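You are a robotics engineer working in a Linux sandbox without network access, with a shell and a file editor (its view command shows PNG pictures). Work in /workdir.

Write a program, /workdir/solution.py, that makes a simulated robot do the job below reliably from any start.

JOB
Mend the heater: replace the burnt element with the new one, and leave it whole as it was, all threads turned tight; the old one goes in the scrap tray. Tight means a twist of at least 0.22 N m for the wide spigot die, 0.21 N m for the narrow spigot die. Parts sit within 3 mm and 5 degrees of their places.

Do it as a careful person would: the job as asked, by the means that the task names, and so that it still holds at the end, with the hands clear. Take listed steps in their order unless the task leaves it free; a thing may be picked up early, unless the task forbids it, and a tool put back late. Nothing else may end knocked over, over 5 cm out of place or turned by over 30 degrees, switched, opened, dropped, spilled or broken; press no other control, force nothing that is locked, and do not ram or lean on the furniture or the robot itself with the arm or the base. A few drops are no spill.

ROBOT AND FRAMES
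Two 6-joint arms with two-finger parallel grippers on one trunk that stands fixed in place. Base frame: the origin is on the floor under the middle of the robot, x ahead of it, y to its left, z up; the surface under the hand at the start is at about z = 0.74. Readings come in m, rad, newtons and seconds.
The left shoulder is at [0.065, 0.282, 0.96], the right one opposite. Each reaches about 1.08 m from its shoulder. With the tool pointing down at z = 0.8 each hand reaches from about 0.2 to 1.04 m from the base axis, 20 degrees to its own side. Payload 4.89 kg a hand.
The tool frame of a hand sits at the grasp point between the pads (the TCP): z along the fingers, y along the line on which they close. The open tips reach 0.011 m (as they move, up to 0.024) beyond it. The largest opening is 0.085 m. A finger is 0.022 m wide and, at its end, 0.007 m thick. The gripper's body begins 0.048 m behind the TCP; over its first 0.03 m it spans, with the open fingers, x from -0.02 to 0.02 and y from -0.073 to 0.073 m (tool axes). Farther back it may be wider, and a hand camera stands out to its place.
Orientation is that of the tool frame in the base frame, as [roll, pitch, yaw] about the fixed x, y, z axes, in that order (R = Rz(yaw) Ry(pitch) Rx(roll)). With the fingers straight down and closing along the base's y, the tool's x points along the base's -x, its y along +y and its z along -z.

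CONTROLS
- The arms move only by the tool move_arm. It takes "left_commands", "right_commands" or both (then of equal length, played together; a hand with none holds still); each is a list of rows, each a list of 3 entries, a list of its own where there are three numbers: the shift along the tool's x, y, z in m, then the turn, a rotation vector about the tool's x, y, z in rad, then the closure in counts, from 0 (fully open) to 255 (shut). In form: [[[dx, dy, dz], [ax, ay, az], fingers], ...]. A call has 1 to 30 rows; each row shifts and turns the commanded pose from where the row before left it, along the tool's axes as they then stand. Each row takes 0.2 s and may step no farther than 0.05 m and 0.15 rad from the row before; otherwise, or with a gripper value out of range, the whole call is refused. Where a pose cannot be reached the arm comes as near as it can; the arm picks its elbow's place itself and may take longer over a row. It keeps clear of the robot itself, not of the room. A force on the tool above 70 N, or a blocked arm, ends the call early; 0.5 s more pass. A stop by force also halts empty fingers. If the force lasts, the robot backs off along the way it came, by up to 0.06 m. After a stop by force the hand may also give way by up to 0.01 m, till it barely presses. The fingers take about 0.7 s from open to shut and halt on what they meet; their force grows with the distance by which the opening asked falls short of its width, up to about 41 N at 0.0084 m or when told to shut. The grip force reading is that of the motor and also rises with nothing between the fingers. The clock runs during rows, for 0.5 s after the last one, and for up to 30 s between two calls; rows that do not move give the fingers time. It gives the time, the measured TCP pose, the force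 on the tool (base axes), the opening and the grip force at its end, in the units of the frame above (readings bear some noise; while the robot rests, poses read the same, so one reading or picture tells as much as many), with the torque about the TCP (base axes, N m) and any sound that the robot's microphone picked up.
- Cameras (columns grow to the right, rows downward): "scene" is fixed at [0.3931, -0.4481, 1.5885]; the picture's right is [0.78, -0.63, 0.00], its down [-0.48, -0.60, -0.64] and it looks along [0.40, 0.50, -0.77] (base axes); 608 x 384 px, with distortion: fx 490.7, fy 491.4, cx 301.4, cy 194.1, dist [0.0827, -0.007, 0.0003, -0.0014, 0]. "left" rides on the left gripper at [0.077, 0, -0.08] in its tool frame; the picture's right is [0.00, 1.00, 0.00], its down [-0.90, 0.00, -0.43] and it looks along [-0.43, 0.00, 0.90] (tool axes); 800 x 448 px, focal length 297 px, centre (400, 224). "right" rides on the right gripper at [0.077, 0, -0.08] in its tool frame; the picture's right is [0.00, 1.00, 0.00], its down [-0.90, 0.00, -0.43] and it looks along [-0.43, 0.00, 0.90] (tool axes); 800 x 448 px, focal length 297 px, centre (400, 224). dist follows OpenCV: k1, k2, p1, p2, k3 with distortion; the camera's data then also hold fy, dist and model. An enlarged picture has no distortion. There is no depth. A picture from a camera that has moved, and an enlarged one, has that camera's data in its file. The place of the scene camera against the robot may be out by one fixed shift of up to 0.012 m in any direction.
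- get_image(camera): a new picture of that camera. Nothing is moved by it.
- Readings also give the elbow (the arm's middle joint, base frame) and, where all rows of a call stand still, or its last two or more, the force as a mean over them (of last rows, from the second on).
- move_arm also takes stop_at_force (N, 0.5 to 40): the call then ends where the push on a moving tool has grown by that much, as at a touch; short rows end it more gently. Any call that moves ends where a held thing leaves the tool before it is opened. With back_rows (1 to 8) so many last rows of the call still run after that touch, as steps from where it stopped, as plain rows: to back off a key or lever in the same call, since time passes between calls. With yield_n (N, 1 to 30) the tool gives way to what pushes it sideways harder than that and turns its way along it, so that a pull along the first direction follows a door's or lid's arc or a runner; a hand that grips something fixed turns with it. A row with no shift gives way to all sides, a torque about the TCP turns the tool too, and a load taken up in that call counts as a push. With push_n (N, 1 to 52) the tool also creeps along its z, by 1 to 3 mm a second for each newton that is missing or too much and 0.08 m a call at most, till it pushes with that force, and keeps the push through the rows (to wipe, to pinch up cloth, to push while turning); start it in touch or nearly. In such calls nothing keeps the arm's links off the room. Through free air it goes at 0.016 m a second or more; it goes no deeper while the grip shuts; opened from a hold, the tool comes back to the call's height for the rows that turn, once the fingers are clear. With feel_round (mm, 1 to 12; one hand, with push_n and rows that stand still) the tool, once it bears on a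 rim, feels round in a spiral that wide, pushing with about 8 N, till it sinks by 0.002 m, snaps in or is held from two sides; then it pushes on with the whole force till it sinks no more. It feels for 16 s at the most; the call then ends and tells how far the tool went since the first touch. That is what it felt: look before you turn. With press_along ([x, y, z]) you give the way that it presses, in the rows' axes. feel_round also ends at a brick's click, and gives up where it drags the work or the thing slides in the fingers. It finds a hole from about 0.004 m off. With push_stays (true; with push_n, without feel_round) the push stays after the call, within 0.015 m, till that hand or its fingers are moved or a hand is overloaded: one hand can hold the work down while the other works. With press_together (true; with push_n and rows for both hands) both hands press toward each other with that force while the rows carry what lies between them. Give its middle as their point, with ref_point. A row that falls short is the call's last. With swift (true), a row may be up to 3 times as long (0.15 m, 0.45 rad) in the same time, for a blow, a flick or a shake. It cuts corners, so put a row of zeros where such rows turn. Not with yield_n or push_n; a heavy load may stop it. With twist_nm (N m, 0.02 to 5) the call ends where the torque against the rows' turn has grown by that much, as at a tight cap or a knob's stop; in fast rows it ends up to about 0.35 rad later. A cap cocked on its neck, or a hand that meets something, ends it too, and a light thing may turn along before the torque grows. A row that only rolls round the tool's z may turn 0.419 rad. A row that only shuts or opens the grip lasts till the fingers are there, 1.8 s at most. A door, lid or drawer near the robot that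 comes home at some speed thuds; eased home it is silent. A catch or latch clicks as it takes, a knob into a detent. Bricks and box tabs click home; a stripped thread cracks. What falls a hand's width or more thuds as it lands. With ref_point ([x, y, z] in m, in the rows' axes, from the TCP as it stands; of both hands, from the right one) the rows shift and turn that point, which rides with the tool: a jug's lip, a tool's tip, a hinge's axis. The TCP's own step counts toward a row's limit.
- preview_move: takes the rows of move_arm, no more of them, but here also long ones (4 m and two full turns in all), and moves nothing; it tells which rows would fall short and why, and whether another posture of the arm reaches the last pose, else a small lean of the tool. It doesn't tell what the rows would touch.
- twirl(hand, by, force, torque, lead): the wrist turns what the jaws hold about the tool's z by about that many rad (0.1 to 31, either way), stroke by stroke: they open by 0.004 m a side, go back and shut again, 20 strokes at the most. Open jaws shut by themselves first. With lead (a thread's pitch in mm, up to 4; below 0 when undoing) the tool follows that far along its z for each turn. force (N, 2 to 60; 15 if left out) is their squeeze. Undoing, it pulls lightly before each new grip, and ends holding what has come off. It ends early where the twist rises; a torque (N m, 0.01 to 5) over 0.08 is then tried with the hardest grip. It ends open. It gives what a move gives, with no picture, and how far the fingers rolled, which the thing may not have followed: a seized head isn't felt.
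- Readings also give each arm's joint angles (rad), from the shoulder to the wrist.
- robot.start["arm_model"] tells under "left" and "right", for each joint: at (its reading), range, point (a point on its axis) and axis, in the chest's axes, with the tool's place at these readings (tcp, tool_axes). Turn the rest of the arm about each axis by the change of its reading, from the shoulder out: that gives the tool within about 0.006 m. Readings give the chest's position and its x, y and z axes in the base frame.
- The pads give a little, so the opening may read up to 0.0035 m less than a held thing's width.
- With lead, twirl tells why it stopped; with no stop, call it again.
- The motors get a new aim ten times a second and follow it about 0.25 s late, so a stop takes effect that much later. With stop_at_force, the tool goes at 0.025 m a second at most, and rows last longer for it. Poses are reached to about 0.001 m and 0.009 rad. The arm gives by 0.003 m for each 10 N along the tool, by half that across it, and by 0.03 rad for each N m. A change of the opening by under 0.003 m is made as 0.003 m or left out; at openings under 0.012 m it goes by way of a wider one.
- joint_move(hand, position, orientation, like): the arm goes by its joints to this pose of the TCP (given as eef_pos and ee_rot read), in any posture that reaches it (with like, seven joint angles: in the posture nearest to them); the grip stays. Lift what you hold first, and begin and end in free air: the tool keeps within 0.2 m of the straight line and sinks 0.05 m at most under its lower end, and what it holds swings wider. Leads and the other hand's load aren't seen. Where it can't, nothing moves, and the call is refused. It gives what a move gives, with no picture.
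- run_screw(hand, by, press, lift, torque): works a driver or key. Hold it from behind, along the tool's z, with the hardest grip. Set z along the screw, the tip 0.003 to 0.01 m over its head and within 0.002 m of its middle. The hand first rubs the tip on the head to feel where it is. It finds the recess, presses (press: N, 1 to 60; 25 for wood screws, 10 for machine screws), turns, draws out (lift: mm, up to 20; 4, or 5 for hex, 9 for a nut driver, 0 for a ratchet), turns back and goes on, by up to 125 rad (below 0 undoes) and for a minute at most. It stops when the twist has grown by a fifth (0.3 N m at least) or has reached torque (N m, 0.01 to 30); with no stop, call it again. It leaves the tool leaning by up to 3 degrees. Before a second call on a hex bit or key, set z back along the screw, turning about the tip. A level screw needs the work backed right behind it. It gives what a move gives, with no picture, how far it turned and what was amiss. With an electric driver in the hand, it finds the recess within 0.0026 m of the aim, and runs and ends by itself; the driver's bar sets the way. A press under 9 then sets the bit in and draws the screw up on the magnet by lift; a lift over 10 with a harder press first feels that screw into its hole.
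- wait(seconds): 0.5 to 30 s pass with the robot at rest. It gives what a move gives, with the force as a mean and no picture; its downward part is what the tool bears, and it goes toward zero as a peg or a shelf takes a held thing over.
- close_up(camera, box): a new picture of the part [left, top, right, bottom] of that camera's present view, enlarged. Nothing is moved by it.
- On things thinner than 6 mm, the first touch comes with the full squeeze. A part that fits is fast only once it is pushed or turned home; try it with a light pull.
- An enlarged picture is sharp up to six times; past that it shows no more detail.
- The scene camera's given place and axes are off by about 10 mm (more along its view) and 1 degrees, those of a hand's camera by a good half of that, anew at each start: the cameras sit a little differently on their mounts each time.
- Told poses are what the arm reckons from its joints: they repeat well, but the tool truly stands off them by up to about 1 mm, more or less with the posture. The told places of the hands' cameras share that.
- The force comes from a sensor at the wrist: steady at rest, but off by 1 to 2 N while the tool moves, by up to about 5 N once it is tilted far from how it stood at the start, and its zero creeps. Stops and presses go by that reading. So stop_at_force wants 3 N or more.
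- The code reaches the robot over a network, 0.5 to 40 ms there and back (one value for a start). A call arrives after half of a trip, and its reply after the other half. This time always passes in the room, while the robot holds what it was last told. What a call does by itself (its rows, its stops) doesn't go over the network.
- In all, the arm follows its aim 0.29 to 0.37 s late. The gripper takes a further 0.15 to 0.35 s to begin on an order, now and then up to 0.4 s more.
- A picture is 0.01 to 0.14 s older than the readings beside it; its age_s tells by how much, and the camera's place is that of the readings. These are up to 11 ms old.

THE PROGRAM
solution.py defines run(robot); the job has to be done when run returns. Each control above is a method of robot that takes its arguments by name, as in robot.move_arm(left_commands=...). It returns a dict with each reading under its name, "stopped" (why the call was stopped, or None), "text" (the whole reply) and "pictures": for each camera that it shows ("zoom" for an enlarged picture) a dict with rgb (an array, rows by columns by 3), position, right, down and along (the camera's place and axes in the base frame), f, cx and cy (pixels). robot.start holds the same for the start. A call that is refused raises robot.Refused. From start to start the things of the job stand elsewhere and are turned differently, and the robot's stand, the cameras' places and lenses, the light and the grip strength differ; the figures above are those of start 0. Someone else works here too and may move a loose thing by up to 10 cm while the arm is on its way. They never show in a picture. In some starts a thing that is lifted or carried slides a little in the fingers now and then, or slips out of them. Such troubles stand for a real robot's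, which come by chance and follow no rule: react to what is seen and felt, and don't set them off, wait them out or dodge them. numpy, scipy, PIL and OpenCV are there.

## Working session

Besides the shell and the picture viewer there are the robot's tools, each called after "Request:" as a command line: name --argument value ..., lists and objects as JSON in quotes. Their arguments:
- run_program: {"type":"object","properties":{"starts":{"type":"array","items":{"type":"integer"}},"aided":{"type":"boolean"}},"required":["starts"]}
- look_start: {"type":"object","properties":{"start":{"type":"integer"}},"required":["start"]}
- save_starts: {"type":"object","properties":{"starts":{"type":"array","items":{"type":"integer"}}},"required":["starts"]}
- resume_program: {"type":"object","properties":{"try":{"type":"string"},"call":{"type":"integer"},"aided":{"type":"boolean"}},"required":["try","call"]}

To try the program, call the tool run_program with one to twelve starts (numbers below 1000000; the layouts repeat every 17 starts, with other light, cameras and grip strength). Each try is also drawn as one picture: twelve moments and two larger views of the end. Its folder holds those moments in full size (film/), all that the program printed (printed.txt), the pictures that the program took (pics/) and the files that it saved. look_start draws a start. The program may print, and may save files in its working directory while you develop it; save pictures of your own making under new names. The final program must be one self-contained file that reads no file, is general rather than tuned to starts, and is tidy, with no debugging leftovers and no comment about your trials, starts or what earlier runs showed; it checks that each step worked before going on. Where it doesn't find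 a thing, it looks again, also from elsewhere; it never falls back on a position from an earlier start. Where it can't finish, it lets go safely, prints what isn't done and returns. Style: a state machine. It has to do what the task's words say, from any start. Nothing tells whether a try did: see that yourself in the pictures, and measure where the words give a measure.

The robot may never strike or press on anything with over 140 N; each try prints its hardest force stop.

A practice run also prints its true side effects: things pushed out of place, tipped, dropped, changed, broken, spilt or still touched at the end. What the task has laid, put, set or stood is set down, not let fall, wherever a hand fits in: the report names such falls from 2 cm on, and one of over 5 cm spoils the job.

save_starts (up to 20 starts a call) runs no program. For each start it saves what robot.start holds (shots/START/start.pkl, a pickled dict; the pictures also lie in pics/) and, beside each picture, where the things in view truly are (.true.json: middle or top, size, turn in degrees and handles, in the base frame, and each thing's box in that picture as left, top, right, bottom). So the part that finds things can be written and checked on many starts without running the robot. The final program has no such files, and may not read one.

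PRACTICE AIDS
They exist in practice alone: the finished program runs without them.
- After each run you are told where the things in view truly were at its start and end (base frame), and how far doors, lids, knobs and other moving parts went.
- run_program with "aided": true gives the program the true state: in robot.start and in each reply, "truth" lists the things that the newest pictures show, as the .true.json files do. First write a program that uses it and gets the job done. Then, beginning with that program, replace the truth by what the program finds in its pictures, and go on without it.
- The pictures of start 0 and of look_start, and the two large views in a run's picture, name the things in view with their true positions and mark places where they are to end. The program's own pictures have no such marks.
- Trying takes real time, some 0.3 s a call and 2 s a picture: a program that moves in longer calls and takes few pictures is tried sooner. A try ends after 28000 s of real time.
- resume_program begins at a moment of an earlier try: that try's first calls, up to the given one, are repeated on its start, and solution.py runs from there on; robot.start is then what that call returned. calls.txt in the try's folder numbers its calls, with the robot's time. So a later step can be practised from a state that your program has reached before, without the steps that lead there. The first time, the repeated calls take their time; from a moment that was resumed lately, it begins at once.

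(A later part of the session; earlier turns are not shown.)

```bash
cd /workdir/dev; cat p6_job.py
```

```text
# ---------------------------------------------------------------- the job

THREAD_PITCH = 1.25 * MM
THREAD_TURNS = 4
RUNNING_TWIST = 0.25
TIGHT_TWIST = 0.33
PAD_GIVE = 0.6 * MM
HOLD_DOWN_FORCE = 38
CLIP_FORCE = 52
CLEAR_HEIGHT = TABLE_LEVEL + 0.13
HEATER_LEVEL = TABLE_LEVEL + BOARD_THICKNESS + FIXTURE_HEIGHT
MOST_TROUBLES = 25
MOST_REPEATS = 8
MOST_MOVES = 60

# How much too high or low a thing may seem to a camera whose mount is not yet known.
FALSE_LEVELS = [pose(Z * z * MM) for z in range(-20, 21, 5)]

State = enum.Enum("State", """SURVEY CALIBRATE FIND_LEAFLET TAKE_STOCK CHOOSE PLAN MAKE_ROOM PUSH SIGHT AIM TAKE
    UNSCREW UNCLIP LIFT SET_DOWN SEAT SCREW TIGHTEN CLIP VERIFY CHECK RECOVER FIND_FALLEN GIVE_UP END""")
Goal = enum.Enum("Goal", "MAT TRAY HEATER")


class Job:
    """The state machine. Each state is a method that returns the next state or raises Trouble.

    One part at a time is taken to a goal: the mat, the scrap tray or its seat on the heater.
    """

    def __init__(self, robot):
        self.left, self.right = self.arms = [Arm(robot, "left"), Arm(robot, "right")]
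        self.bench = Bench(self.arms)
        self.arm = self.right
        self.part = self.goal = self.grasp = self.place = None
        self.sighted = False
        self.moves = 0
        self.troubles = collections.Counter()
        self.failures = collections.Counter()
        self.zero = self.zero_twist = 0.0

    def run(self, state=State.SURVEY):
        while state is not State.END:
            note_state(self, state)  #DEV
            try:
                state = getattr(self, state.name.lower())()
            except (Trouble, self.arm.robot.Refused) as trouble:
                print(f"{state.name}: {trouble}")
                state = self.after(trouble)

    def after(self, trouble):
        self.troubles[str(trouble)] += 1
        if self.grasp:
            self.failures[self.manner(self.arm, self.grasp)] += 1
        hopeless = sum(self.troubles.values()) >= MOST_TROUBLES or self.troubles[str(trouble)] >= MOST_REPEATS
        return State.GIVE_UP if hopeless else State.RECOVER

    # -- looking

    def other(self, arm):
        return self.left if arm is self.right else self.right

    def arms_for(self, point):
        """Both arms, the handier one for this point first."""
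        return sorted(self.arms, key=lambda arm: np.linalg.norm(arm.pivots[0] - point) - 0.1 * (arm is self.arm))

    def send_to_rest(self, arm):
        if distance(arm.tool, arm.rest) > 0.03:
            self.bench.travel(arm, arm.rest)

    def go(self, arm, goal):
        self.send_to_rest(self.other(arm))
        self.bench.travel(arm, goal)

    def look_from(self, arm, tool, target, points=None):
        """Takes a picture from this tool pose or, if that cannot be had, from one drawn back."""
        self.send_to_rest(self.other(arm))
        self.bench.travel(arm, self.bench.vantage(arm, tool, target))
        return arm.picture(points)

    def look_closely(self, arm, thing, T, tool):
        """Two enlarged views, side by side, from above a thing at pose T, with the yaw of the tool pose."""
        corners = thing.corners(T)
        low, high = corners.min(0), corners.max(0)
        top = np.array([*(low + high)[:2] / 2, high[2]])
        above = pose(top + Z * (0.045 + 0.3 * np.linalg.norm(high - low)), facing_down(lean_and_yaw(tool)[1]))
        aside = above[:3, 1] * math.copysign(0.04, above[:3, 1] @ (arm.pivots[0] - top))
        return [self.look_from(arm, moved(above, shift), top, corners) for shift in (aside, 0)]

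    def measure(self, arm, thing, tool):
        """Measures a loose thing where it should be. If it is seen not to be there, it counts as lost."""
        views = self.look_closely(arm, thing, thing.pose, tool)
        fit = self.bench.fit_either_way_up(views, thing, thing.pose)
        if fit:
            thing.find(fit.pose)
        elif any(self.bench.is_in_sight(view, thing) for view in views):
            thing.lose()
        return thing.pose is not None

    def measure_heater(self, arm, tool):
        bench, heater = self.bench, self.bench.heater
        view = self.look_from(arm, tool, np.array([*tool[:2, 3], heater.pose[2, 3]]), heater.corners())
        guess = flat_pose(*heater.pose[:2, 3], arm.heater_level, heading(heater.pose))
        fit = (bench.fit([view], heater, (guess, IN_FIXTURE), reach=3 * MM)
               or bench.spot([view], heater, guess[:3, 3], 0.03, IN_FIXTURE))
        if fit is None:
            raise Trouble("the heater does not look as it should")
        bench.update_heater(fit.pose)

    def sightings(self, thing):
        """Looks for a loose thing, first where it was lost, then all over the bench; yields what may be it."""
        bench = self.bench
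        spots = list(apply(bench.heater.pose, [(-0.25, -0.03, 0), (-0.25, -0.17, 0), (0, 0.1, 0), (0.25, -0.03, 0),
                                               (-0.25, 0.14, 0), (0.25, 0.14, 0), (0, -0.12, 0)]))
        was_lost = thing.last_pose is not None
        if was_lost:
            spots.insert(0, thing.corners(thing.last_pose).mean(0))
        for x, y, _ in spots:
            spot, views = np.array([x, y, bench.mat_level]), []
            arm = self.arms_for(spot)[0]
            arm.set_gap(GAPS[-1])
            for yaw in np.radians((0, 80, -80)):
                try:
                    views.append(self.look_from(arm, pose(spot + Z * 0.18, facing_down(yaw)), spot))
                except Trouble:
                    continue
                yield arm, bench.spot(views[-1:], thing, spot, 0.22, lies=thing.rests())
            if was_lost and views and thing in bench.parts:
                yield arm, bench.spot(views, thing, spot, 0.1, lies=thing.tumbles())

    def hunt(self, thing):
        """Finds a loose thing: each sighting gets a close look, till one leaves no doubt."""
        best = None
        for arm, fit in self.sightings(thing):
            try:
                views = fit and self.look_closely(arm, thing, fit.pose, arm.tool)
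            except Trouble:
                continue
            fit = fit and self.bench.fit_either_way_up(views, thing, fit.pose)
            if fit and (best is None or fit.quality > best.quality):
                best = fit
            if best and best.quality > SURE_FIT:
                break
        if best is None:
            raise Trouble(f"the {thing.name} is not to be found")
        thing.find(best.pose)

    # -- getting to know the bench

    def survey(self):
        """Finds the heater. The board lies round it, and the leaflet stands behind the board."""
        bench, heater = self.bench, self.bench.heater
        heater.yaws = ANY_YAW
        for view in self.overviews():
            fit = bench.spot([view], heater, (0.75, 0, HEATER_LEVEL), 0.4, ROUGH, FALSE_LEVELS[1::3])
            if fit is None:
                continue
            centre = fit.pose[:3, 3]
            over = pose((centre[0] - 0.08, centre[1], 1.06), DOWN)
            view = self.look_from(self.right, over, centre, apply(fit.pose, heater.shape.corners * 1.3))
            fit = bench.spot([view], heater, (*centre[:2], HEATER_LEVEL), 0.05, ROUGH, FALSE_LEVELS)
            if fit and fit.quality > SURE_FIT:
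                yaw = heading(fit.pose)
                heater.yaws = (yaw - 0.06, yaw + 0.06)
                bench.update_heater(flat_pose(*fit.pose[:2, 3], HEATER_LEVEL, yaw))
                behind = flat_pose(0, BOARD[0, 1] - 0.015, TABLE_LEVEL - HEATER_LEVEL, -math.pi / 2)
                bench.leaflet.pose = heater.pose @ behind
                return State.CALIBRATE
        raise Trouble("the heater is not to be found")

    def overviews(self):
        for arm in self.arms[::-1]:
            yield arm.picture()
        for arm, x, y in ((self.right, 0.65, -0.1), (self.left, 0.72, 0.15), (self.right, 0.5, 0)):
            self.go(arm, pose((x, y, 1.08), rot(Y, -0.2) @ DOWN))
            yield arm.picture()

    def calibrate(self):
        """Finds how each hand's camera really sits, from views of the heater and a touch on it."""
        for arm in self.arms:
            if arm.heater_level is None:
                self.calibrate_arm(arm)
        return State.FIND_LEAFLET

    def calibrate_arm(self, arm):
        bench, heater = self.bench, self.bench.heater
        arm.set_gap(GAPS[-1])
        views, sightings = [], []
        for_a_change = sum(self.troubles.values()) % 4 * 7
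        for along, yaw, height in ((0, 90, 95), (-0.045, 0, 140), (0.045, 0, 95), (0, 0, 52), (0, -90, 75)):
            target = apply(heater.pose, (along, 0, 0.03))
            tool = pose(target + Z * (height + for_a_change) * MM, facing_down(math.radians(yaw)))
            view = self.look_from(arm, tool, target, heater.corners())
            fit = bench.spot([view], heater, heater.pose[:3, 3], 0.04, ROUGH, FALSE_LEVELS)
            if fit and fit.quality > SURE_FIT:
                views.append(bench.view_for(view, heater))
                sightings.append(view.project(heater.corners(fit.pose)))
        if len(views) < 3:
            raise Trouble(f"the {arm.side} camera does not make out the heater")
        bench.update_heater(reconcile(heater, heater.pose, views, sightings).pose)
        level = self.feel_heater_level(arm)
        fit = reconcile(heater, moved(heater.pose, Z * (level - heater.pose[2, 3])), views, sightings)
        note_calibration(arm, views, heater, fit)  #DEV
        arm.mount_error, arm.heater_level = fit.mount_error, level
        bench.update_heater(fit.pose)

    def feel_heater_level(self, arm):
        expected = fingertips_on(arm, self.bench.shield if arm is self.right else self.bench.narrow)
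        arm.bear_down(7, self.touch(arm, expected))
        level = self.bench.heater.pose[2, 3] + arm.position[2] - expected[2, 3] + PAD_GIVE
        arm.shift(Z * 0.02)
        arm.set_gap(GAPS[-1])
        return level

    def touch(self, arm, tool):
        """Comes down with shut fingers till they bear near this pose. Returns the force's zero."""
        over = moved(tool, Z * 0.014)
        if arm.position[2] < over[2, 3]:
            arm.shift(Z * (over[2, 3] - arm.position[2]))
        arm.set_gap(0)
        self.bench.travel(arm, over)
        arm.settle(over)
        zero, arm.has_heard_snap = arm.force[2], False
        if not arm.lower(tool[2, 3] - 0.012, 0.024):
            raise Trouble(f"the {arm.side} hand has felt nothing")
        return zero

    def find_leaflet(self):
        """Measures where the leaflet stands, since the hands must keep off it."""
        bench, arm, leaflet = self.bench, self.right, self.bench.leaflet
        foot, back = leaflet.pose[:3, 3], heading(leaflet.pose)
        leaflet.yaws = (back - 0.14, back + 0.14)
        for aside in (-0.04, 0.04, -0.12):
            self.go(arm, pose((foot[0] - 0.24, foot[1] + aside, 1.05), rot(Y, -0.55) @ DOWN))
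            fit = bench.spot([arm.picture()], leaflet, foot, 0.1, ROUGH)
            if fit:
                leaflet.find(flat_pose(*fit.pose[:2, 3], foot[2], heading(fit.pose)))
                break
        return State.TAKE_STOCK

    def take_stock(self):
        for thing in [self.bench.tray] + self.bench.parts:
            if thing.pose is None:
                self.hunt(thing)
        return State.CHOOSE

    # -- choosing a move

    def choose(self):
        """Parts come off from the top down and go on from the bottom up; strays are cleared away first."""
        bench = self.bench
        to_do = [part for part in bench.parts if not part.finished]
        self.moves += 1
        if self.moves > MOST_MOVES:
            return State.GIVE_UP
        if not to_do:
            return State.CHECK
        self.sighted = False
        for part in to_do:
            if not part.mounted and bench.is_on_seat(part, part.pose, part.stands_proud):
                bench.mark(part, mounted=True)
                if part is to_do[0] and part is not bench.burnt:
                    self.part, self.goal = part, Goal.HEATER
                    return State.PLAN if part.threaded else State.CLIP if part is bench.shield else State.VERIFY
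        strays = [part for part in to_do if not part.mounted and not bench.lies_well(part)]
        strays.sort(key=lambda part: (not bench.is_covered(part), part is self.part))
        in_the_way = [part for part in to_do if part.mounted] + strays
        self.part = in_the_way[-1] if in_the_way else to_do[0]
        self.goal = Goal.TRAY if self.part is bench.burnt else Goal.MAT if in_the_way else Goal.HEATER
        return State.PLAN

    def destinations(self):
        """Goals with their places: the part's own goal, and failing that the mat."""
        bench, part = self.bench, self.part
        if self.goal is not Goal.MAT:
            yield self.goal, bench.tray_spots(part) if self.goal is Goal.TRAY else [bench.seat_of(part)]
        for lie in part.lies():
            yield Goal.MAT, list(bench.free_spots(part, lie))

    def manner(self, arm, grasp):
        return self.part, arm, grasp.lean, grasp.yaw

    def suits(self, arm, grasp, goal):
        """Whether the part can be taken in this way, for what is then to be done with it."""
        bench, part = self.bench, self.part
        if (part.mounted or goal is Goal.HEATER) and (grasp.cost > MAKESHIFT_COST or part.threaded and grasp.lean):
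            return False
        if part.threaded and part.fastened and not bench.closes_across_heater(part.pose @ grasp.tool):
            return False
        if part is bench.shield and part.mounted:
            helping = apply(hold_down_pose(bench.heater), arm.body(0).points)
            if clearance(helping, arm.body(grasp.opening).solids_at(part.pose @ grasp.tool)) < 0.012:
                return False
        return bench.can_work(arm, part, part.pose, grasp) and part.meets_pads(grasp)

    def find_way(self):
        """Looks for a hand, a grasp and a place that all go together; what has failed twice comes later."""
        bench, part = self.bench, self.part

        def cost(option):
            arm, grasp = option
            return grasp.cost + 25 * (arm.side != part.side) + 50 * (self.failures[self.manner(arm, grasp)] // 2)

        options, suits = sorted(itertools.product(self.arms, part.grasps), key=cost), {}
        for goal, places in self.destinations():
            for n, (arm, grasp) in enumerate(options):
                if (n, goal) not in suits:
                    suits[n, goal] = self.suits(arm, grasp, goal)
                place = self.first_workable(arm, grasp, places) if suits[n, goal] else None
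                if place is not None:
                    self.sighted &= arm is self.arm
                    self.arm, self.grasp, self.goal, self.place = arm, grasp, goal, place
                    return True
        return False

    def first_workable(self, arm, grasp, places):
        return next((place for place in places if self.bench.can_work(arm, self.part, place, grasp)), None)
< truncated lines 319-432 >
... hand on a die's axis and grips again."""
        arm = self.arm
        arm.set_gap(self.grasp.width + 0.01)
        arm.roll(roll)
        arm.settle(pose((*axis[:2], arm.position[2]), facing_down(lean_and_yaw(arm.tool)[1])))
        self.grip_at(gap)

    def comes_free(self):
        """Tries a light pull; if more than the part's own weight hangs on, gives way again."""
        arm = self.arm
        arm.shift(Z * 3.5 * MM, step=1.5 * MM)
        note('free?', self.zero - arm.force[2])  #DEV
        if self.zero - arm.force[2] < 3.6:
            return True
        arm.shift(-Z * 3.5 * MM, step=1.5 * MM)
        return False

    def unscrew(self):
        """Undoes the die stroke by stroke. At the top of its thread it may refuse to turn, but can be lifted off."""
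        arm, part = self.arm, self.part
        if not part.fastened and self.comes_free():
            return State.LIFT
        turns = 0
        for _ in range(9):
            stroke = arm.room_to_roll(-1)
            blocked = arm.roll(-stroke, THREAD_PITCH) or abs(self.twist) > RUNNING_TWIST
            note('stroke', stroke, self.twist)  #DEV
            turns += stroke / (2 * math.pi)
            if (blocked or turns > THREAD_TURNS + 0.1 or not part.fastened) and self.comes_free():
                return State.LIFT
            if blocked:
                raise Trouble(f"the {part.name} does not turn")
            self.regrip(arm.room_to_roll(1), part.pose[:3, 3], 0)
        raise Trouble(f"the {part.name} does not come off its thread")

    def unclip(self):
        """One hand holds the heater down beside the shield while the other pulls the shield off."""
        arm, helper = self.arm, self.other(self.arm)
        helper.bear_down(HOLD_DOWN_FORCE, self.touch(helper, hold_down_pose(self.bench.heater)))
        start = arm.position[2]
        for _ in range(18):
            arm.shift(Z * 2 * MM, step=1 * MM)
            note('pull', arm.position, arm.force, arm.gap, arm.text)  #DEV
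            if arm.position[2] > start + 7 * MM and self.zero - arm.force[2] < 3:
                break
        else:
            raise Trouble("the heat shield does not come off")
        helper.shift(Z * 0.04, step=8 * MM)
        self.send_to_rest(helper)
        return State.LIFT

    def lift(self):
        bench, arm, part = self.bench, self.arm, self.part
        if not self.comes_free():
            raise Trouble(f"the {part.name} is stuck")
        level = bench.carry_level(arm, part, part.pose, self.grasp.tool)
        arm.held = part
        bench.mark(part, mounted=False)
        self.raise_to(level)
        if not self.see_grip():
            raise Trouble(f"the {part.name} cannot be made out in the fingers")
        self.raise_to(level)
        return State.SEAT if self.goal is Goal.HEATER else State.SET_DOWN

    def raise_to(self, level):
        arm = self.arm
        rise = level - self.part.corners(arm.tool @ arm.grip)[:, 2].min()
        if rise > 1.5 * MM:
            arm.shift(Z * rise, step=8 * MM)

    def see_grip(self):
        """Sees how the part sits in the fingers by now. Returns whether it could be made out."""
        bench, arm, part = self.bench, self.arm, self.part
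        guess, pivot = arm.tool @ arm.grip, inverse(arm.grip)
        view = arm.picture(part.corners(guess))
        fit = bench.fit_gripped(view, part, (guess, IN_GRIP), (guess, SLID), reach=3 * MM, pivot=pivot)
        if fit is None or fit.quality < SURE_FIT:
            slides = [(arm.tool @ slide @ arm.grip, SLID) for slide in slides_in_fingers()]
            fit = bench.fit([view], part, (guess, IN_GRIP), *slides, pivot=pivot)
        if fit:
            arm.grip = inverse(arm.tool) @ fit.pose
        return fit is not None

    # -- putting a part

    def carry_over(self, place):
        """Brings the part over a place. Returns whether it could be made out there."""
        bench, arm = self.bench, self.arm
        bench.travel(arm, bench.carrying(arm, self.part, place, inverse(arm.grip)))
        seen = self.see_grip()
        arm.settle(bench.carrying(arm, self.part, place, inverse(arm.grip)))
        return seen

    def let_go(self):
        self.arm.let_go(self.grasp.opening)
        self.arm.shift(-self.arm.tool[:3, 2] * self.grasp.backing)

    def set_down(self):
        bench, arm, part = self.bench, self.arm, self.part
        seen = self.carry_over(self.place)
        height = (self.place @ inverse(arm.grip))[2, 3]
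        if not arm.lower(height - 0.016, 0.022):
            raise Trouble(f"the {part.name} has met no ground")
        if seen and arm.position[2] > height + 6 * MM:
            bench.shunned += part.shape.solids_at(self.place)
            raise Trouble(f"something lies under the {part.name}")
        part.pose = self.place
        self.let_go()
        return State.VERIFY

    def seat(self):
        bench, arm, part = self.bench, self.arm, self.part
        place = bench.seat_of(part)
        if part.threaded:
            place = place @ flat_pose(0, 0, 0, heading(arm.tool @ arm.grip))
        if not self.carry_over(place):
            raise Trouble(f"the {part.name} cannot be made out in the fingers")
        if part.threaded and np.abs(apply(arm.grip, [(0, 0, 0), (0, 0, 0.03)])[:, :2]).max() > 1.5 * MM:
            raise Trouble(f"the {part.name} has shifted in the fingers")
        height = (place @ inverse(arm.grip))[2, 3] + part.stands_proud
        zero, arm.has_heard_snap = arm.force[2], False
        aim = arm.tool  #DEV
        arm.lower(height - 3 * MM, 0.03)
        note('seat', (arm.position[2] - height) / MM, arm.force)  #DEV
        if arm.position[2] > height + 1.2 * MM:
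            arm.bear_down(8, zero)
            note('bore', (arm.position[2] - height) / MM, arm.force)  #DEV
        for _ in range(4):
            if arm.position[2] > height + 1.2 * MM:
                arm.feel_round()
                note('felt', (arm.position[2] - height) / MM, (arm.position - aim[:3, 3]) @ place[:3, :3] / MM, arm.force, arm.text)  #DEV
        if arm.position[2] > height + 1.2 * MM:
            if part is bench.plate:
                bench.new.finished = False  # It may ride up under the plate, so it is put in anew.
            raise Trouble(f"the {part.name} does not go onto its seat")
        arm.held = None
        bench.mark(part, mounted=True, fastened=part is bench.shield and arm.has_heard_snap)
        if part.threaded:
            return State.SCREW
        self.let_go()
        return State.CLIP if part is bench.shield and not part.fastened else State.VERIFY

    def screw(self):
        """Runs the die down its thread, the last half turn slowly, till it begins to bear."""
        arm, part = self.arm, self.part
        arm.shift(-Z * 1 * MM)
        axis, angle, brisk = arm.position.copy(), 0.0, (THREAD_TURNS - 0.5) * 2 * math.pi
        while angle < brisk + 4 * math.pi:
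            if arm.room_to_roll(1) < 0.3:
                self.regrip(-arm.room_to_roll(-1), axis, self.grasp.width - 2.5 * MM)
            wrist = arm.wrist
            if angle < brisk - 0.2:
                stopped = arm.roll(min(arm.room_to_roll(1), brisk - angle), THREAD_PITCH, twist_nm=0.15)
            else:
                stopped = arm.roll(min(arm.room_to_roll(1), 1.8), THREAD_PITCH, step=0.06, twist_nm=0.1)
            angle += abs(arm.wrist - wrist)
            note('screw', angle, arm.position, arm.force, arm.torque, arm.wrist, arm.text[:60])  #DEV
            if stopped or abs(self.twist) > 0.12:
                self.bench.mark(part, mounted=True, fastened=True)
                return State.TIGHTEN
        raise Trouble(f"the {part.name} does not take its thread")

    def tighten(self):
        """Grips the die hard across the heater, and turns it by small steps till the twist is ample."""
        arm = self.arm
        for _ in range(6):
            askew = (lean_and_yaw(arm.tool)[1] - heading(self.bench.heater.pose)) % math.pi
            rolls = [roll for roll in askew + math.pi * np.arange(-2, 2)
                     if -arm.room_to_roll(-1) < roll < arm.room_to_roll(1) - 0.9]
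            self.regrip(min(rolls, key=abs), arm.position.copy(), 0)
            for _ in range(30):
                note('tighten', arm.wrist, self.twist)  #DEV
                if self.twist > TIGHT_TWIST:
                    self.let_go()
                    return State.VERIFY
                arm.roll(0.028 if self.twist < 0.24 else 0.014)
        raise Trouble(f"the {self.part.name} does not get tight")

    def clip(self):
        """Presses the shield home with shut fingertips."""
        arm = self.arm = self.right
        self.send_to_rest(self.left)
        arm.bear_down(CLIP_FORCE, self.touch(arm, fingertips_on(arm, self.part)))
        note('clip', arm.has_heard_snap, arm.position, arm.force, arm.text)  #DEV
        arm.shift(Z * 0.04, step=8 * MM)
        arm.set_gap(GAPS[-1])
        if not arm.has_heard_snap:
            raise Trouble("the heat shield has not snapped home")
        self.bench.mark(self.part, mounted=True, fastened=True)
        return State.VERIFY

    def is_seated(self):
        """Whether the part is seen on its seat. In case of doubt the heater, which may have shifted, is measured."""
        bench, arm, part = self.bench, self.arm, self.part
        views = self.look_closely(arm, part, part.pose, arm.tool)
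        for doubted in (False, True):
            if doubted:
                with contextlib.suppress(Trouble):
                    self.measure_heater(arm, arm.tool)
            fit = bench.fit(views, part, (part.pose, ON_SEAT))
            if fit and bench.is_on_seat(part, fit.pose):
                return True
        return False

    def verify(self):
        """Sees whether the part is where it was meant to go."""
        bench, arm, part = self.bench, self.arm, self.part
        if self.goal is Goal.HEATER:
            if not self.is_seated():
                if not part.fastened:
                    bench.mark(part, mounted=False)
                    self.measure(arm, part, arm.tool)
                raise Trouble(f"the {part.name} does not sit on its seat")
            part.finished = True
        elif self.measure(arm, part, arm.tool) and self.goal is Goal.TRAY:
            part.finished = self.measure(arm, bench.tray, arm.tool) and bench.is_in_tray(part)
        return State.TAKE_STOCK

    # -- ending

    def check(self):
        """A last look into the tray and at the whole heater, then the hands withdraw."""
        bench, arm = self.bench, self.right
        arm.set_gap(GAPS[-1])
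        if not all(self.measure(arm, thing, arm.rest) for thing in (bench.tray, bench.burnt)):
            return State.TAKE_STOCK
        if not bench.is_in_tray(bench.burnt):
            bench.burnt.finished = False
            return State.CHOOSE
        self.measure_heater(arm, pose(bench.heater.pose[:3, 3] + Z * 0.125, DOWN))
        for arm in self.arms:
            self.send_to_rest(arm)
        print("The heater is mended.")
        return State.END

    def recover(self):
        """Frees the hands. A part that is still held goes to the mat; one that has fallen is looked for."""
        bench, arm, part = self.bench, self.arm, self.part
        arm.wait()
        if arm.has_lost_part:
            part.pose, arm.held = arm.tool @ arm.grip, None
            part.lose()
            self.clear_hands()
            return State.FIND_FALLEN
        if arm.held:
            part.pose = arm.tool @ arm.grip
            self.grasp, self.goal = self.grasp._replace(tool=inverse(arm.grip)), Goal.MAT
            self.raise_to(bench.carry_level(arm, part, part.pose, self.grasp.tool))
            for _, places in self.destinations():
                self.place = self.first_workable(arm, self.grasp, places)
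                if self.place is not None:
                    return State.SET_DOWN
            return State.GIVE_UP
        self.clear_hands()
        return State.SURVEY if any(arm.heater_level is None for arm in self.arms) else State.TAKE_STOCK

    def find_fallen(self):
        """Finds a part that has fallen or slid, and measures anew what it may have knocked."""
        self.hunt(self.part)
        for neighbour in self.bench.neighbours(self.part):
            arm = self.arms_for(neighbour.pose[:3, 3])[0]
            arm.set_gap(GAPS[-1])
            self.measure(arm, neighbour, arm.rest)
        return State.TAKE_STOCK

    def clear_hands(self):
        if not self.arm.is_shut:
            self.arm.let_go(self.arm.gap + 9 * MM)
        for arm in (self.other(self.arm), self.arm):
            if arm.position[2] < CLEAR_HEIGHT:
                arm.shift(Z * (CLEAR_HEIGHT - arm.position[2]))

    def give_up(self):
        """Lowers what is held till it bears, lets go and withdraws."""
        try:
            if self.arm.held:
                self.arm.held = None
                self.arm.lower(TABLE_LEVEL, 0.1)
            self.clear_hands()
            for arm in self.arms:
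                self.send_to_rest(arm)
        except (Trouble, self.arm.robot.Refused) as trouble:
            print(trouble)
        print("Not done:", ", ".join(part.name for part in self.bench.parts if not part.finished) or "the last check")
        return State.END


def fingertips_on(arm, part):
    """The tool pose that puts the shut fingertips on the middle of a part's top, on their edge if it must lean."""
    for lean in np.radians((0, 5, 10, 15)):
        R, touching = rot(Y, -lean) @ DOWN, (FINGER_HALF_WIDTH * (lean > 0), 0, tip_reach(0))
        tool = pose(apply(part.pose, Z * part.size[2]) - R @ touching, R)
        if arm.reaches(moved(tool, Z * 0.05)):
            break
    return tool


def hold_down_pose(heater):
    """The tool pose, slanting away from the shield, that puts a fingertip's edge on the plate beside it."""
    slant = heater.pose[:3, :3] @ rot(Y, math.radians(35)) @ facing_down(math.pi)
    return pose(apply(heater.pose, (-0.014, 0, 0.024)) - slant @ (FINGER_HALF_WIDTH, 0, tip_reach(0)), slant)


def reconcile(thing, guess, views, sightings):
    """Fits the thing's pose, at the level of the guess, and the camera's mount to all sightings at once."""
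    spread = np.array((0.02, 0.02, 1e-5, 1e-5, 1e-5, 0.1) + MOUNT)

    def misses(x):
        corners = thing.corners(guess @ nudge(x[:6] * spread[:6]))
        mount_error = nudge(x[6:] * spread[6:])
        return np.concatenate([(view.project(corners, view.told @ mount_error) - seen).ravel() / 10
                               for view, seen in zip(views, sightings)] + [x])

    x = least_squares(misses, np.zeros(12), loss="soft_l1").x * spread
    for view in views:
        view.camera = view.told @ nudge(x[6:])
    fit = Fit(thing.shape, guess @ nudge(x[:6]), views, IN_FIXTURE, 2 * MM, mount_spread=MOUNT)
    if fit.quality < SURE_FIT:
        raise Trouble(f"the views of the {thing.name} disagree")
    return fit


def run(robot):
    Job(robot).run()
```

```bash
cd /workdir/dev; sed -n 316,436p p6_job.py
```

```text
    def first_workable(self, arm, grasp, places):
        return next((place for place in places if self.bench.can_work(arm, self.part, place, grasp)), None)

    def plan(self):
        if not self.find_way():
            return State.MAKE_ROOM
        return State.AIM if self.sighted or self.goal is Goal.MAT else State.SIGHT

    def make_room(self):
        """No hand can get at the part. Its loose neighbours are carried off; failing that it is pushed."""
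        bench, part = self.bench, self.part
        if part is bench.burnt and bench.is_in_tray(part):
            part.finished = True
            return State.CHOOSE
        bench.shunned = part.shape.solids_at(part.pose)
        for neighbour in bench.neighbours(part):
            self.part, self.goal = neighbour, Goal.MAT
            if not bench.is_covered(neighbour) and self.find_way():
                return State.AIM
        self.part, bench.shunned = part, []
        if part.mounted:
            raise Trouble(f"no hand can take the {part.name}")
        return State.PUSH

    def push(self):
        """Slides the part into the open with the shut fingertips."""
        bench, part = self.bench, self.part
        for shift, arm in itertools.product(bench.ways_out(part), self.arms_for(part.pose[:3, 3])):
            start = bench.pushing_start(arm, part, shift)
            if start is not None:
                break
        else:
            part.lose()
            raise Trouble(f"no hand can get at the {part.name}")
        self.arm = arm
        arm.set_gap(0)
        self.go(arm, moved(start, Z * 0.04))
        if not arm.lower(start[2, 3], 0.01):
            arm.shift(shift * 1.1, step=4 * MM, stop_at_force=8)
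            part.pose = moved(part.pose, arm.position - start[:3, 3])
            arm.shift(-unit(shift) * 4 * MM)
        part.lose()
        self.clear_hands()
        return State.FIND_FALLEN

    def sight(self):
        """Looks at the place while the hand is still empty."""
        bench, arm = self.bench, self.arm
        arm.set_gap(GAPS[-1])
        tool = moved(bench.carrying(arm, self.part, self.place, self.grasp.tool), Z * 0.015)
        if self.goal is Goal.HEATER:
            self.measure_heater(arm, tool)
        elif not self.measure(arm, bench.tray, pose(rotation=DOWN)):
            return State.TAKE_STOCK
        self.sighted = True
        return State.PLAN

    # -- taking a part

    def aim(self):
        """A last look at the part before the fingers go round it."""
        arm, part = self.arm, self.part
        arm.set_gap(self.grasp.opening)
        tool = part.pose @ self.grasp.tool
        if part.mounted:
            self.measure_heater(arm, moved(tool, Z * 0.05))
        elif not self.measure(arm, part, tool):
            raise Trouble(f"the {part.name} is not where it was")
        if not self.suits(arm, self.grasp, self.goal):
            raise Trouble(f"the {part.name} cannot be taken as planned")
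        return State.TAKE

    def take(self):
        bench, arm, part, grasp = self.bench, self.arm, self.part, self.grasp
        tool = part.pose @ grasp.tool
        before = tool @ pose(-Z * grasp.backing)
        bench.travel(arm, before)
        arm.settle(before)
        if not part.mounted and self.see_in_place(4 * MM) is None:
            part.lose()
            raise Trouble(f"the {part.name} is not before the fingers")
        if arm.approach(tool[:3, 3], 0.004) and distance(arm.tool, tool) > 3 * MM:
            raise Trouble(f"the fingers have met something on their way to the {part.name}")
        arm.settle(tool)
        self.grip_at(0)
        if abs(arm.gap - grasp.width) > 4 * MM:
            raise Trouble(f"the fingers have not got the {part.name}")
        gripped = part.pose if part.mounted else self.see_in_place(6 * MM)
        if gripped is None:
            raise Trouble(f"the {part.name} does not sit right in the fingers")
        part.pose, arm.grip = gripped, inverse(arm.tool) @ gripped
        if part.mounted and part.threaded:
            return State.SCREW if self.goal is Goal.HEATER else State.UNSCREW
        return State.UNCLIP if part.mounted and part is bench.shield else State.LIFT

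    def see_in_place(self, leeway):
        """The pose of the part that is being taken, or None if it is seen to be no longer about where it was."""
        part, pivot = self.part, self.grasp.tool
        view = self.arm.picture(part.corners())
        if not self.bench.is_in_sight(view, part):
            return part.pose
        tries = (part.pose, BETWEEN_PADS), (part.pose, ASKEW)
        fit = self.bench.fit_gripped(view, part, *tries, reach=5 * MM, pivot=pivot)
        return fit.pose if fit and distance(fit.pose @ pivot, part.pose @ pivot) < leeway else None

    def grip_at(self, gap):
        """Notes what the wrist's sensor reads with free fingers, then closes them."""
        self.zero, self.zero_twist = self.arm.force[2], self.arm.torque[2]
        self.arm.set_gap(gap)

    @property
    def twist(self):
        return self.arm.torque[2] - self.zero_twist

    def regrip(self, roll, axis, gap):
        """Opens, rolls the wrist, centres the hand on a die's axis and grips again."""
        arm = self.arm
        arm.set_gap(self.grasp.width + 0.01)
        arm.roll(roll)
        arm.settle(pose((*axis[:2], arm.position[2]), facing_down(lean_and_yaw(arm.tool)[1])))
```

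```bash
cd /workdir/dev; cat p3_vision.py; cat rank.py rank3.py
```

```text
# ---------------------------------------------------------------- pictures and fitting

def camera_pose(picture):
    axes = np.stack([picture["right"], picture["down"], picture["along"]], 1)
    return pose(picture["position"], Rotation.from_matrix(axes).as_matrix())


class View:
    """One picture of a hand's camera, with the solids that may stand in its way."""

    def __init__(self, picture, mount_error, hand=()):
        self.rgb = picture["rgb"]
        self.picture = picture  #DEV
        self.told = camera_pose(picture)
        self.camera = self.told @ mount_error
        self.focal = picture["f"]
        self.centre = np.array([picture["cx"], picture["cy"]]) - 0.5
        self.hand, self.blinds = list(hand), list(hand)
        self.outlines_only, self.tolerance = False, 0.4 * MM
        self.smooth = cv2.GaussianBlur(np.sqrt(self.rgb.astype(np.float32) + 8) * 16, (0, 0), 0.8)

    def reduced_to(self, colour_test):
        """The same view with no edges but the outlines of one colour."""
        view = copy.copy(self)
        view.outlines_only, view.tolerance = True, 1.2 * MM
        mask = colour_test(*np.moveaxis(cv2.GaussianBlur(self.rgb.astype(np.float32), (0, 0), 0.7), 2, 0))
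        view.smooth = cv2.GaussianBlur(np.dstack([mask * np.float32(80)] * 3), (0, 0), 1.0)
        return view

    @property
    def eye(self):
        return self.camera[:3, 3]

    def project(self, points, camera=None):
        local = apply(inverse(self.camera if camera is None else camera), points)
        return local[..., :2] / np.maximum(local[..., 2:], 1e-3) * self.focal + self.centre

    def inside(self, pixels, margin=3):
        h, w = self.rgb.shape[:2]
        return ((pixels > margin) & (pixels < (w - 1 - margin, h - 1 - margin))).all(-1)

    def sample(self, pixels, image=None):
        pixels = np.clip(pixels, -9, 9000).astype(np.float32)
        return cv2.remap(self.smooth if image is None else image, pixels[..., 0], pixels[..., 1],
                         cv2.INTER_LINEAR, borderMode=cv2.BORDER_REPLICATE)

    def colour(self, points):
        """The median colour at those of the points that are in sight, or None."""
        pixels = self.project(points)
        seen = self.inside(pixels) & ~hidden(points, self.eye, self.blinds, 0)
        return np.median(self.sample(pixels[None, seen], self.rgb)[0], 0) if seen.any() else None


class Edges:
    """The edge points of a shape that a view shows, and the picture's edges beside them."""

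    def __init__(self, view, shape, T, reach):
        eye = apply(inverse(T), view.eye)
        local = shape.seen_from(eye)
        world = apply(T, local)
        pixels = view.project(world)
        keep = ~hidden(local, eye, shape.solids, -0.4 * MM)
        if view.outlines_only:
            keep &= ~hidden(2 * local - eye, eye, shape.solids, -0.4 * MM)
        self.facing = int(keep.sum())
        keep &= view.inside(pixels)
        keep[keep] = ~hidden(world[keep], view.eye, view.blinds, 1.5 * MM)
        self.view, self.local, self.pixels = view, local[keep], pixels[keep]
        self.count = int(keep.sum())
        self.keep = keep  #DEV
        if self.count == 0:
            return
        world = world[keep]
        along = unit(view.project(world + shape.tangents[keep] @ T[:3, :3].T * 1e-4) - self.pixels)
        self.normals = np.c_[along[:, 1], -along[:, 0]]
        self.scale = view.focal / apply(inverse(view.camera), world)[:, 2]
        self._search(along, reach)

    def _search(self, along, reach):
        span = math.ceil(reach * np.median(self.scale)) + 2
        steps = np.arange(-span - 1, span + 1.25, 0.5)
        line = self.pixels[:, None] + steps[None, :, None] * self.normals[:, None]
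        before, middle, after = (self.view.sample(line + k * along[:, None]) for k in (-1.2, 0, 1.2))
        profile = (before + middle + after) / 3
        slope = np.linalg.norm(profile[:, 2:] - profile[:, :-2], axis=2)
        slant = np.linalg.norm(after - before, axis=2)[:, 1:-1] / 2.4
        left, peak, right = slope[:, :-2], slope[:, 1:-1], slope[:, 2:]
        is_peak = (peak >= left) & (peak > right) & (peak > 2.0) & (slant[:, 1:-1] < 0.5 * peak + 1.0)
        where = steps[2:-2] + 0.25 * (right - left) / np.maximum(2 * peak - left - right, 1e-6) * is_peak
        strength = is_peak * peak ** 2 / (peak ** 2 + 6.0 ** 2)
        near = np.exp(-2.0 * (where / (reach * self.scale[:, None] + 1.5)) ** 2)
        best = (strength * near * peak ** 0.25).argmax(1)
        rows = np.arange(self.count)
        self.found = where[rows, best]
        self.strength = strength[rows, best]

    def support(self):
        """The share of the edges that the picture bears out, in the direction where it is least."""
        hits = self.strength * (np.abs(self.found) < 0.7 + self.view.tolerance * self.scale)
        expected = self.normals.T @ self.normals + 0.5 * np.eye(2)
        return np.linalg.eigvals(np.linalg.solve(expected, self.normals.T * hits @ self.normals)).real.min()

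    def misses(self, T, camera):
        """How far the found edges lie from the shape's, in pixels."""
        shift = self.view.project(apply(T, self.local), camera) - self.pixels
        return self.found - (shift * self.normals).sum(1)


class Fit:
    """Fits a shape's pose to the edges in some views, and on request the camera's mount too.

    The spread says how far the pose may be from the guess, as six standard deviations in the axes
    of the pivot, which is a frame on the shape. The share says how much of the shape is in sight,
    the quality how much of that the pictures bear out.
    """

    def __init__(self, shape, guess, views, spread, reach, pivot=ORIGIN, mount_spread=(), start=None):
        self.shape, self.guess, self.views, self.pivot = shape, guess, views, pivot
        self.spread = np.r_[spread, mount_spread]
        self.x = np.zeros(len(self.spread)) if start is None else start
        self.mount_guess = inverse(views[0].told) @ views[0].camera
        finest = 1.5 * views[0].tolerance
        while reach > finest:
            self._improve(reach)
            reach *= 0.7
        for _ in range(2):
            self._improve(finest)
        self.pose = self._pose(self.x)
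        edges = self._edges(finest)
        self.quality = sum(e.support() for e in edges) / len(views)
        self.share = sum(e.count / e.facing for e in edges) / len(views)

    def _pose(self, x):
        return self.guess @ self.pivot @ nudge(x[:6]) @ inverse(self.pivot)

    def _mount(self, x):
        return self.mount_guess @ nudge(x[6:]) if len(x) > 6 else self.mount_guess

    def _edges(self, reach):
        self.mount_error = self._mount(self.x)
        for view in self.views:
            view.camera = view.told @ self.mount_error
        edges = (Edges(view, self.shape, self._pose(self.x), reach) for view in self.views)
        return [e for e in edges if e.count]

    def _improve(self, reach):
        edges = self._edges(reach)
        if not edges:
            return

        def misses(x):
            T, mount = self._pose(x), self._mount(x)
            return np.concatenate([e.misses(T, e.view.told @ mount) for e in edges])

        scale = np.concatenate([e.scale for e in edges])
        strength = np.concatenate([e.strength for e in edges])
        r = misses(self.x)
        J = np.stack([(r - misses(self.x + 1e-6 * d)) / 1e-6 for d in np.eye(len(self.x))], 1)
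        noise, width = 1.0 + 0.5 * MM * scale, 0.4 + 0.35 * reach * scale
        prior, step = self.spread ** -2.0, np.zeros(len(self.x))
        for _ in range(5):
            weight = strength / noise ** 2 / (1 + ((r - J @ step) / width) ** 2) ** 2
            step = np.linalg.solve(J.T @ (J * weight[:, None]) + np.diag(prior),
                                   J.T @ (weight * r) - prior * self.x)
        self.x = self.x + step


def thorough_fit(shape, guess, views, spread, reach, pivot):
    """The best of several fits from slightly different starts, since glints can mislead one."""
    fits = [Fit(shape, guess, views, spread, reach, pivot)]
    if 0.2 < fits[0].quality < 0.85:
        kicks = np.minimum(spread, [(0, 1.5 * MM, 0, 0, 0, 0), (0, 3 * MM, 0, 0, 0, 0), (0, 0, 0, 0, 0, 0.025)])
        starts = [np.zeros(6)] + [fits[0].x + side * kick for kick in np.unique(kicks, axis=0) for side in (-1, 1)]
        fits += [Fit(shape, guess, views, spread, 2 * MM, pivot, start=start) for start in starts]
    return max(fits, key=lambda fit: fit.quality + 0.02 * (fit is fits[0]))


def edge_maps(view, xs, ys, z):
    """How strongly the level plane at z shows an edge near each grid point, for 8 directions."""
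    cell = xs[1] - xs[0]
    grid = np.stack([*np.meshgrid(xs, ys), np.full((len(ys), len(xs)), z)], -1)
    pixels = view.project(grid)
    blur = 0.3 * cell * view.focal / np.linalg.norm(view.eye - grid.mean((0, 1)))
    flat = view.sample(pixels, cv2.GaussianBlur(view.smooth, (0, 0), max(blur, 0.3)))
    gx, gy = (cv2.Sobel(flat, cv2.CV_32F, *d) / 4 for d in ((1, 0), (0, 1)))
    slopes = [np.linalg.norm(gy * math.cos(a) - gx * math.sin(a), axis=2) for a in np.arange(8) * math.pi / 8]
    maps = []
    for k in range(8):
        clear = np.maximum(slopes[k] - 1.2 * slopes[(k + 4) % 8], 0) ** 2
        near = cv2.dilate(clear / (clear + 12.0 ** 2), np.ones((3, 3)))
        maps.append(np.where(view.inside(pixels), near - 0.6 * cv2.blur(near, (13, 13)), 0.1).astype(np.float32))
    return np.array(maps)


def top_edges(shape, count):
    """Some of the edge points that show from anywhere above, with their directions. Small holes are left out."""
    middle = shape.points.mean(0)
    is_smooth = (shape.tangents * np.roll(shape.tangents, 1, 0)).sum(1) > 0.9
    keep = is_smooth & (np.abs(shape.tangents[:, 2]) < 0.9)
    for side in (X, Y, -X, -Y):
        eye = middle + Z + 0.3 * side
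        keep &= ~hidden(shape.seen_from(eye), eye, shape.solids, -0.4 * MM)
    chosen = np.random.default_rng(0).permutation(np.flatnonzero(keep))[:count]
    return shape.seen_from(middle + Z)[chosen], shape.tangents[chosen]


def search(views, shape, centre, radius, yaws, lies):
    """The likeliest poses of a shape within a radius of the centre, the best first.

    Each is one of the lies, put at the centre's level and turned by a yaw in the given range.
    """
    cell, middle = 2 * MM, shape.points.mean(0)
    pad = math.ceil((np.linalg.norm(shape.points - middle, axis=1) + np.abs(shape.radii)).max() / cell) + 1
    n = math.ceil(radius / cell)
    xs, ys = (c + np.arange(-n - pad, n + pad + 1) * cell for c in centre[:2])
    eye = np.mean([view.eye for view in views], 0)

    @functools.lru_cache(maxsize=None)
    def maps(level):
        return np.mean([edge_maps(view, xs, ys, centre[2] + level * cell) for view in views], 0)

    found = []
    for lie in lies:
        lie = moved(lie, -apply(lie, middle) * (1, 1, 0))
        points, tangents = top_edges(Shape().join(shape, lie), 90)
        planes = [maps(round(z / cell)) for z in points[:, 2]]
        size = np.linalg.norm(points[:, :2], axis=1).max()
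        best, best_yaw = np.full((2, 2 * n + 1, 2 * n + 1), -1e9, np.float32)
        for yaw in np.linspace(*yaws, 1 + math.ceil((yaws[1] - yaws[0]) * size / (2.5 * cell))):
            spots, ways = points @ rot(Z, yaw).T, tangents @ rot(Z, yaw).T
            sight = spots + centre - eye
            ways = ways - sight * ways[:, 2:] / sight[:, 2:]
            ways = np.round(np.arctan2(ways[:, 1], ways[:, 0]) * 8 / math.pi).astype(int) % 8
            spots = np.round(spots / cell).astype(int) + pad
            score = sum(plane[w, j:j + 2 * n + 1, i:i + 2 * n + 1]
                        for plane, w, (i, j, _) in zip(planes, ways.tolist(), spots.tolist())) / len(points)
            best_yaw[score > best] = yaw
            best = np.maximum(best, score)
        for j, i in np.argwhere((best == cv2.dilate(best, np.ones((5, 5)))) & (best > 0.2)):
            found.append((best[j, i], (xs[i + pad], ys[j + pad], centre[2], float(best_yaw[j, i])), lie))
    return (flat_pose(*place) @ lie for _, place, lie in sorted(found, key=lambda peak: -peak[0]))
from lib import *
from scipy.spatial import cKDTree
import time
C = pickle.load(open('/tmp/cases.pkl', 'rb')); b = Bench([]); parts = {p.name: p for p in b.parts}
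def get(i):
    c = C[i]; p = parts[c['name']]; p.last_pose = ORIGIN
    vs = [runview(c['run'], f['n'], f) for f in c['views']]
    if i == 68:
        fits = [Fit(p.shape, pose((0.777, -0.036, 0.802), rot(Z, math.radians(94)) @ rot(X, a)) @ pose(-Z * 0.011), vs, ASKEW, 5 * MM) for a in (-0.5, -0.3, 0.3, 0.5)]
        c['pose'] = max(fits, key=lambda f: f.quality).pose
    return c, p, vs
if __name__ == '__main__':
  for i in map(int, sys.argv[1:]):
    c, p, vs = get(i); t0 = time.time()
    centre = np.r_[p.corners(c['pose']).mean(0)[:2] + (0.02, -0.02), 0.75]
    found = []
    src = open('p3_vision.py').read(); src = src[src.index('def search'):].replace('return (flat_pose(*place) @ lie for _, place, lie', 'return ((_, flat_pose(*place) @ lie) for _, place, lie')
    exec(src)
    found = list(itertools.islice(search(vs, p.shape, centre, 0.1, p.yaws, p.tumbles()), 30000))
    pickle.dump((found, c['pose']), open('/tmp/found%d.pkl' % i, 'wb'))
    print(i, c['run'], p.name, short(c['pose']), len(found), '%.0fs' % (time.time() - t0), flush=True)
from rank import *
for i in map(int, sys.argv[1:]):
    found, true = pickle.load(open('/tmp/found%d.pkl' % i, 'rb'))
    c = C[i]; p = parts[c['name']]; vs = [runview(c['run'], f['n'], f) for f in c['views']]
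    tree = cKDTree(apply(true, p.shape.points)); out = []; cache = {}
    def extent(T):
        k = tuple(T[2, :3].round(3))
        if k not in cache:
            pts, _ = top_edges(Shape().join(p.shape, pose(rotation=T[:3, :3])), 90)
            cache[k] = len(np.unique((pts[:, :2] / 0.004).round(), axis=0)) / 90
        return cache[k]
    for power, seen in ((0, 0), (0, 1), (0.25, 1), (0.5, 1)):
        tried, hits = [], []
        for k, (s, T) in enumerate(sorted(found[:10000], key=lambda f: -f[0] * extent(f[1]) ** power)[:3000]):
            points = apply(T, p.shape.points[::10])
            if any(np.linalg.norm(points - o, axis=1).max() < 0.012 for o in tried) or not any(p.looks_right(v, T) for v in vs): continue
            if seen and hidden(points, vs[-1].eye, vs[-1].blinds, 0).mean() > 0.5: continue
            tried.append(points)
            d = max(tree.query(points)[0].max(), cKDTree(apply(T, p.shape.points)).query(tree.data[::10])[0].max())
            if d < 0.008: hits.append((len(tried), k, round(float(s), 2)))
            if len(tried) > 100 or hits: break
        out.append((power, seen, hits))
    print(i, p.name, 'top %.2f' % found[0][0], out, flush=True)
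```

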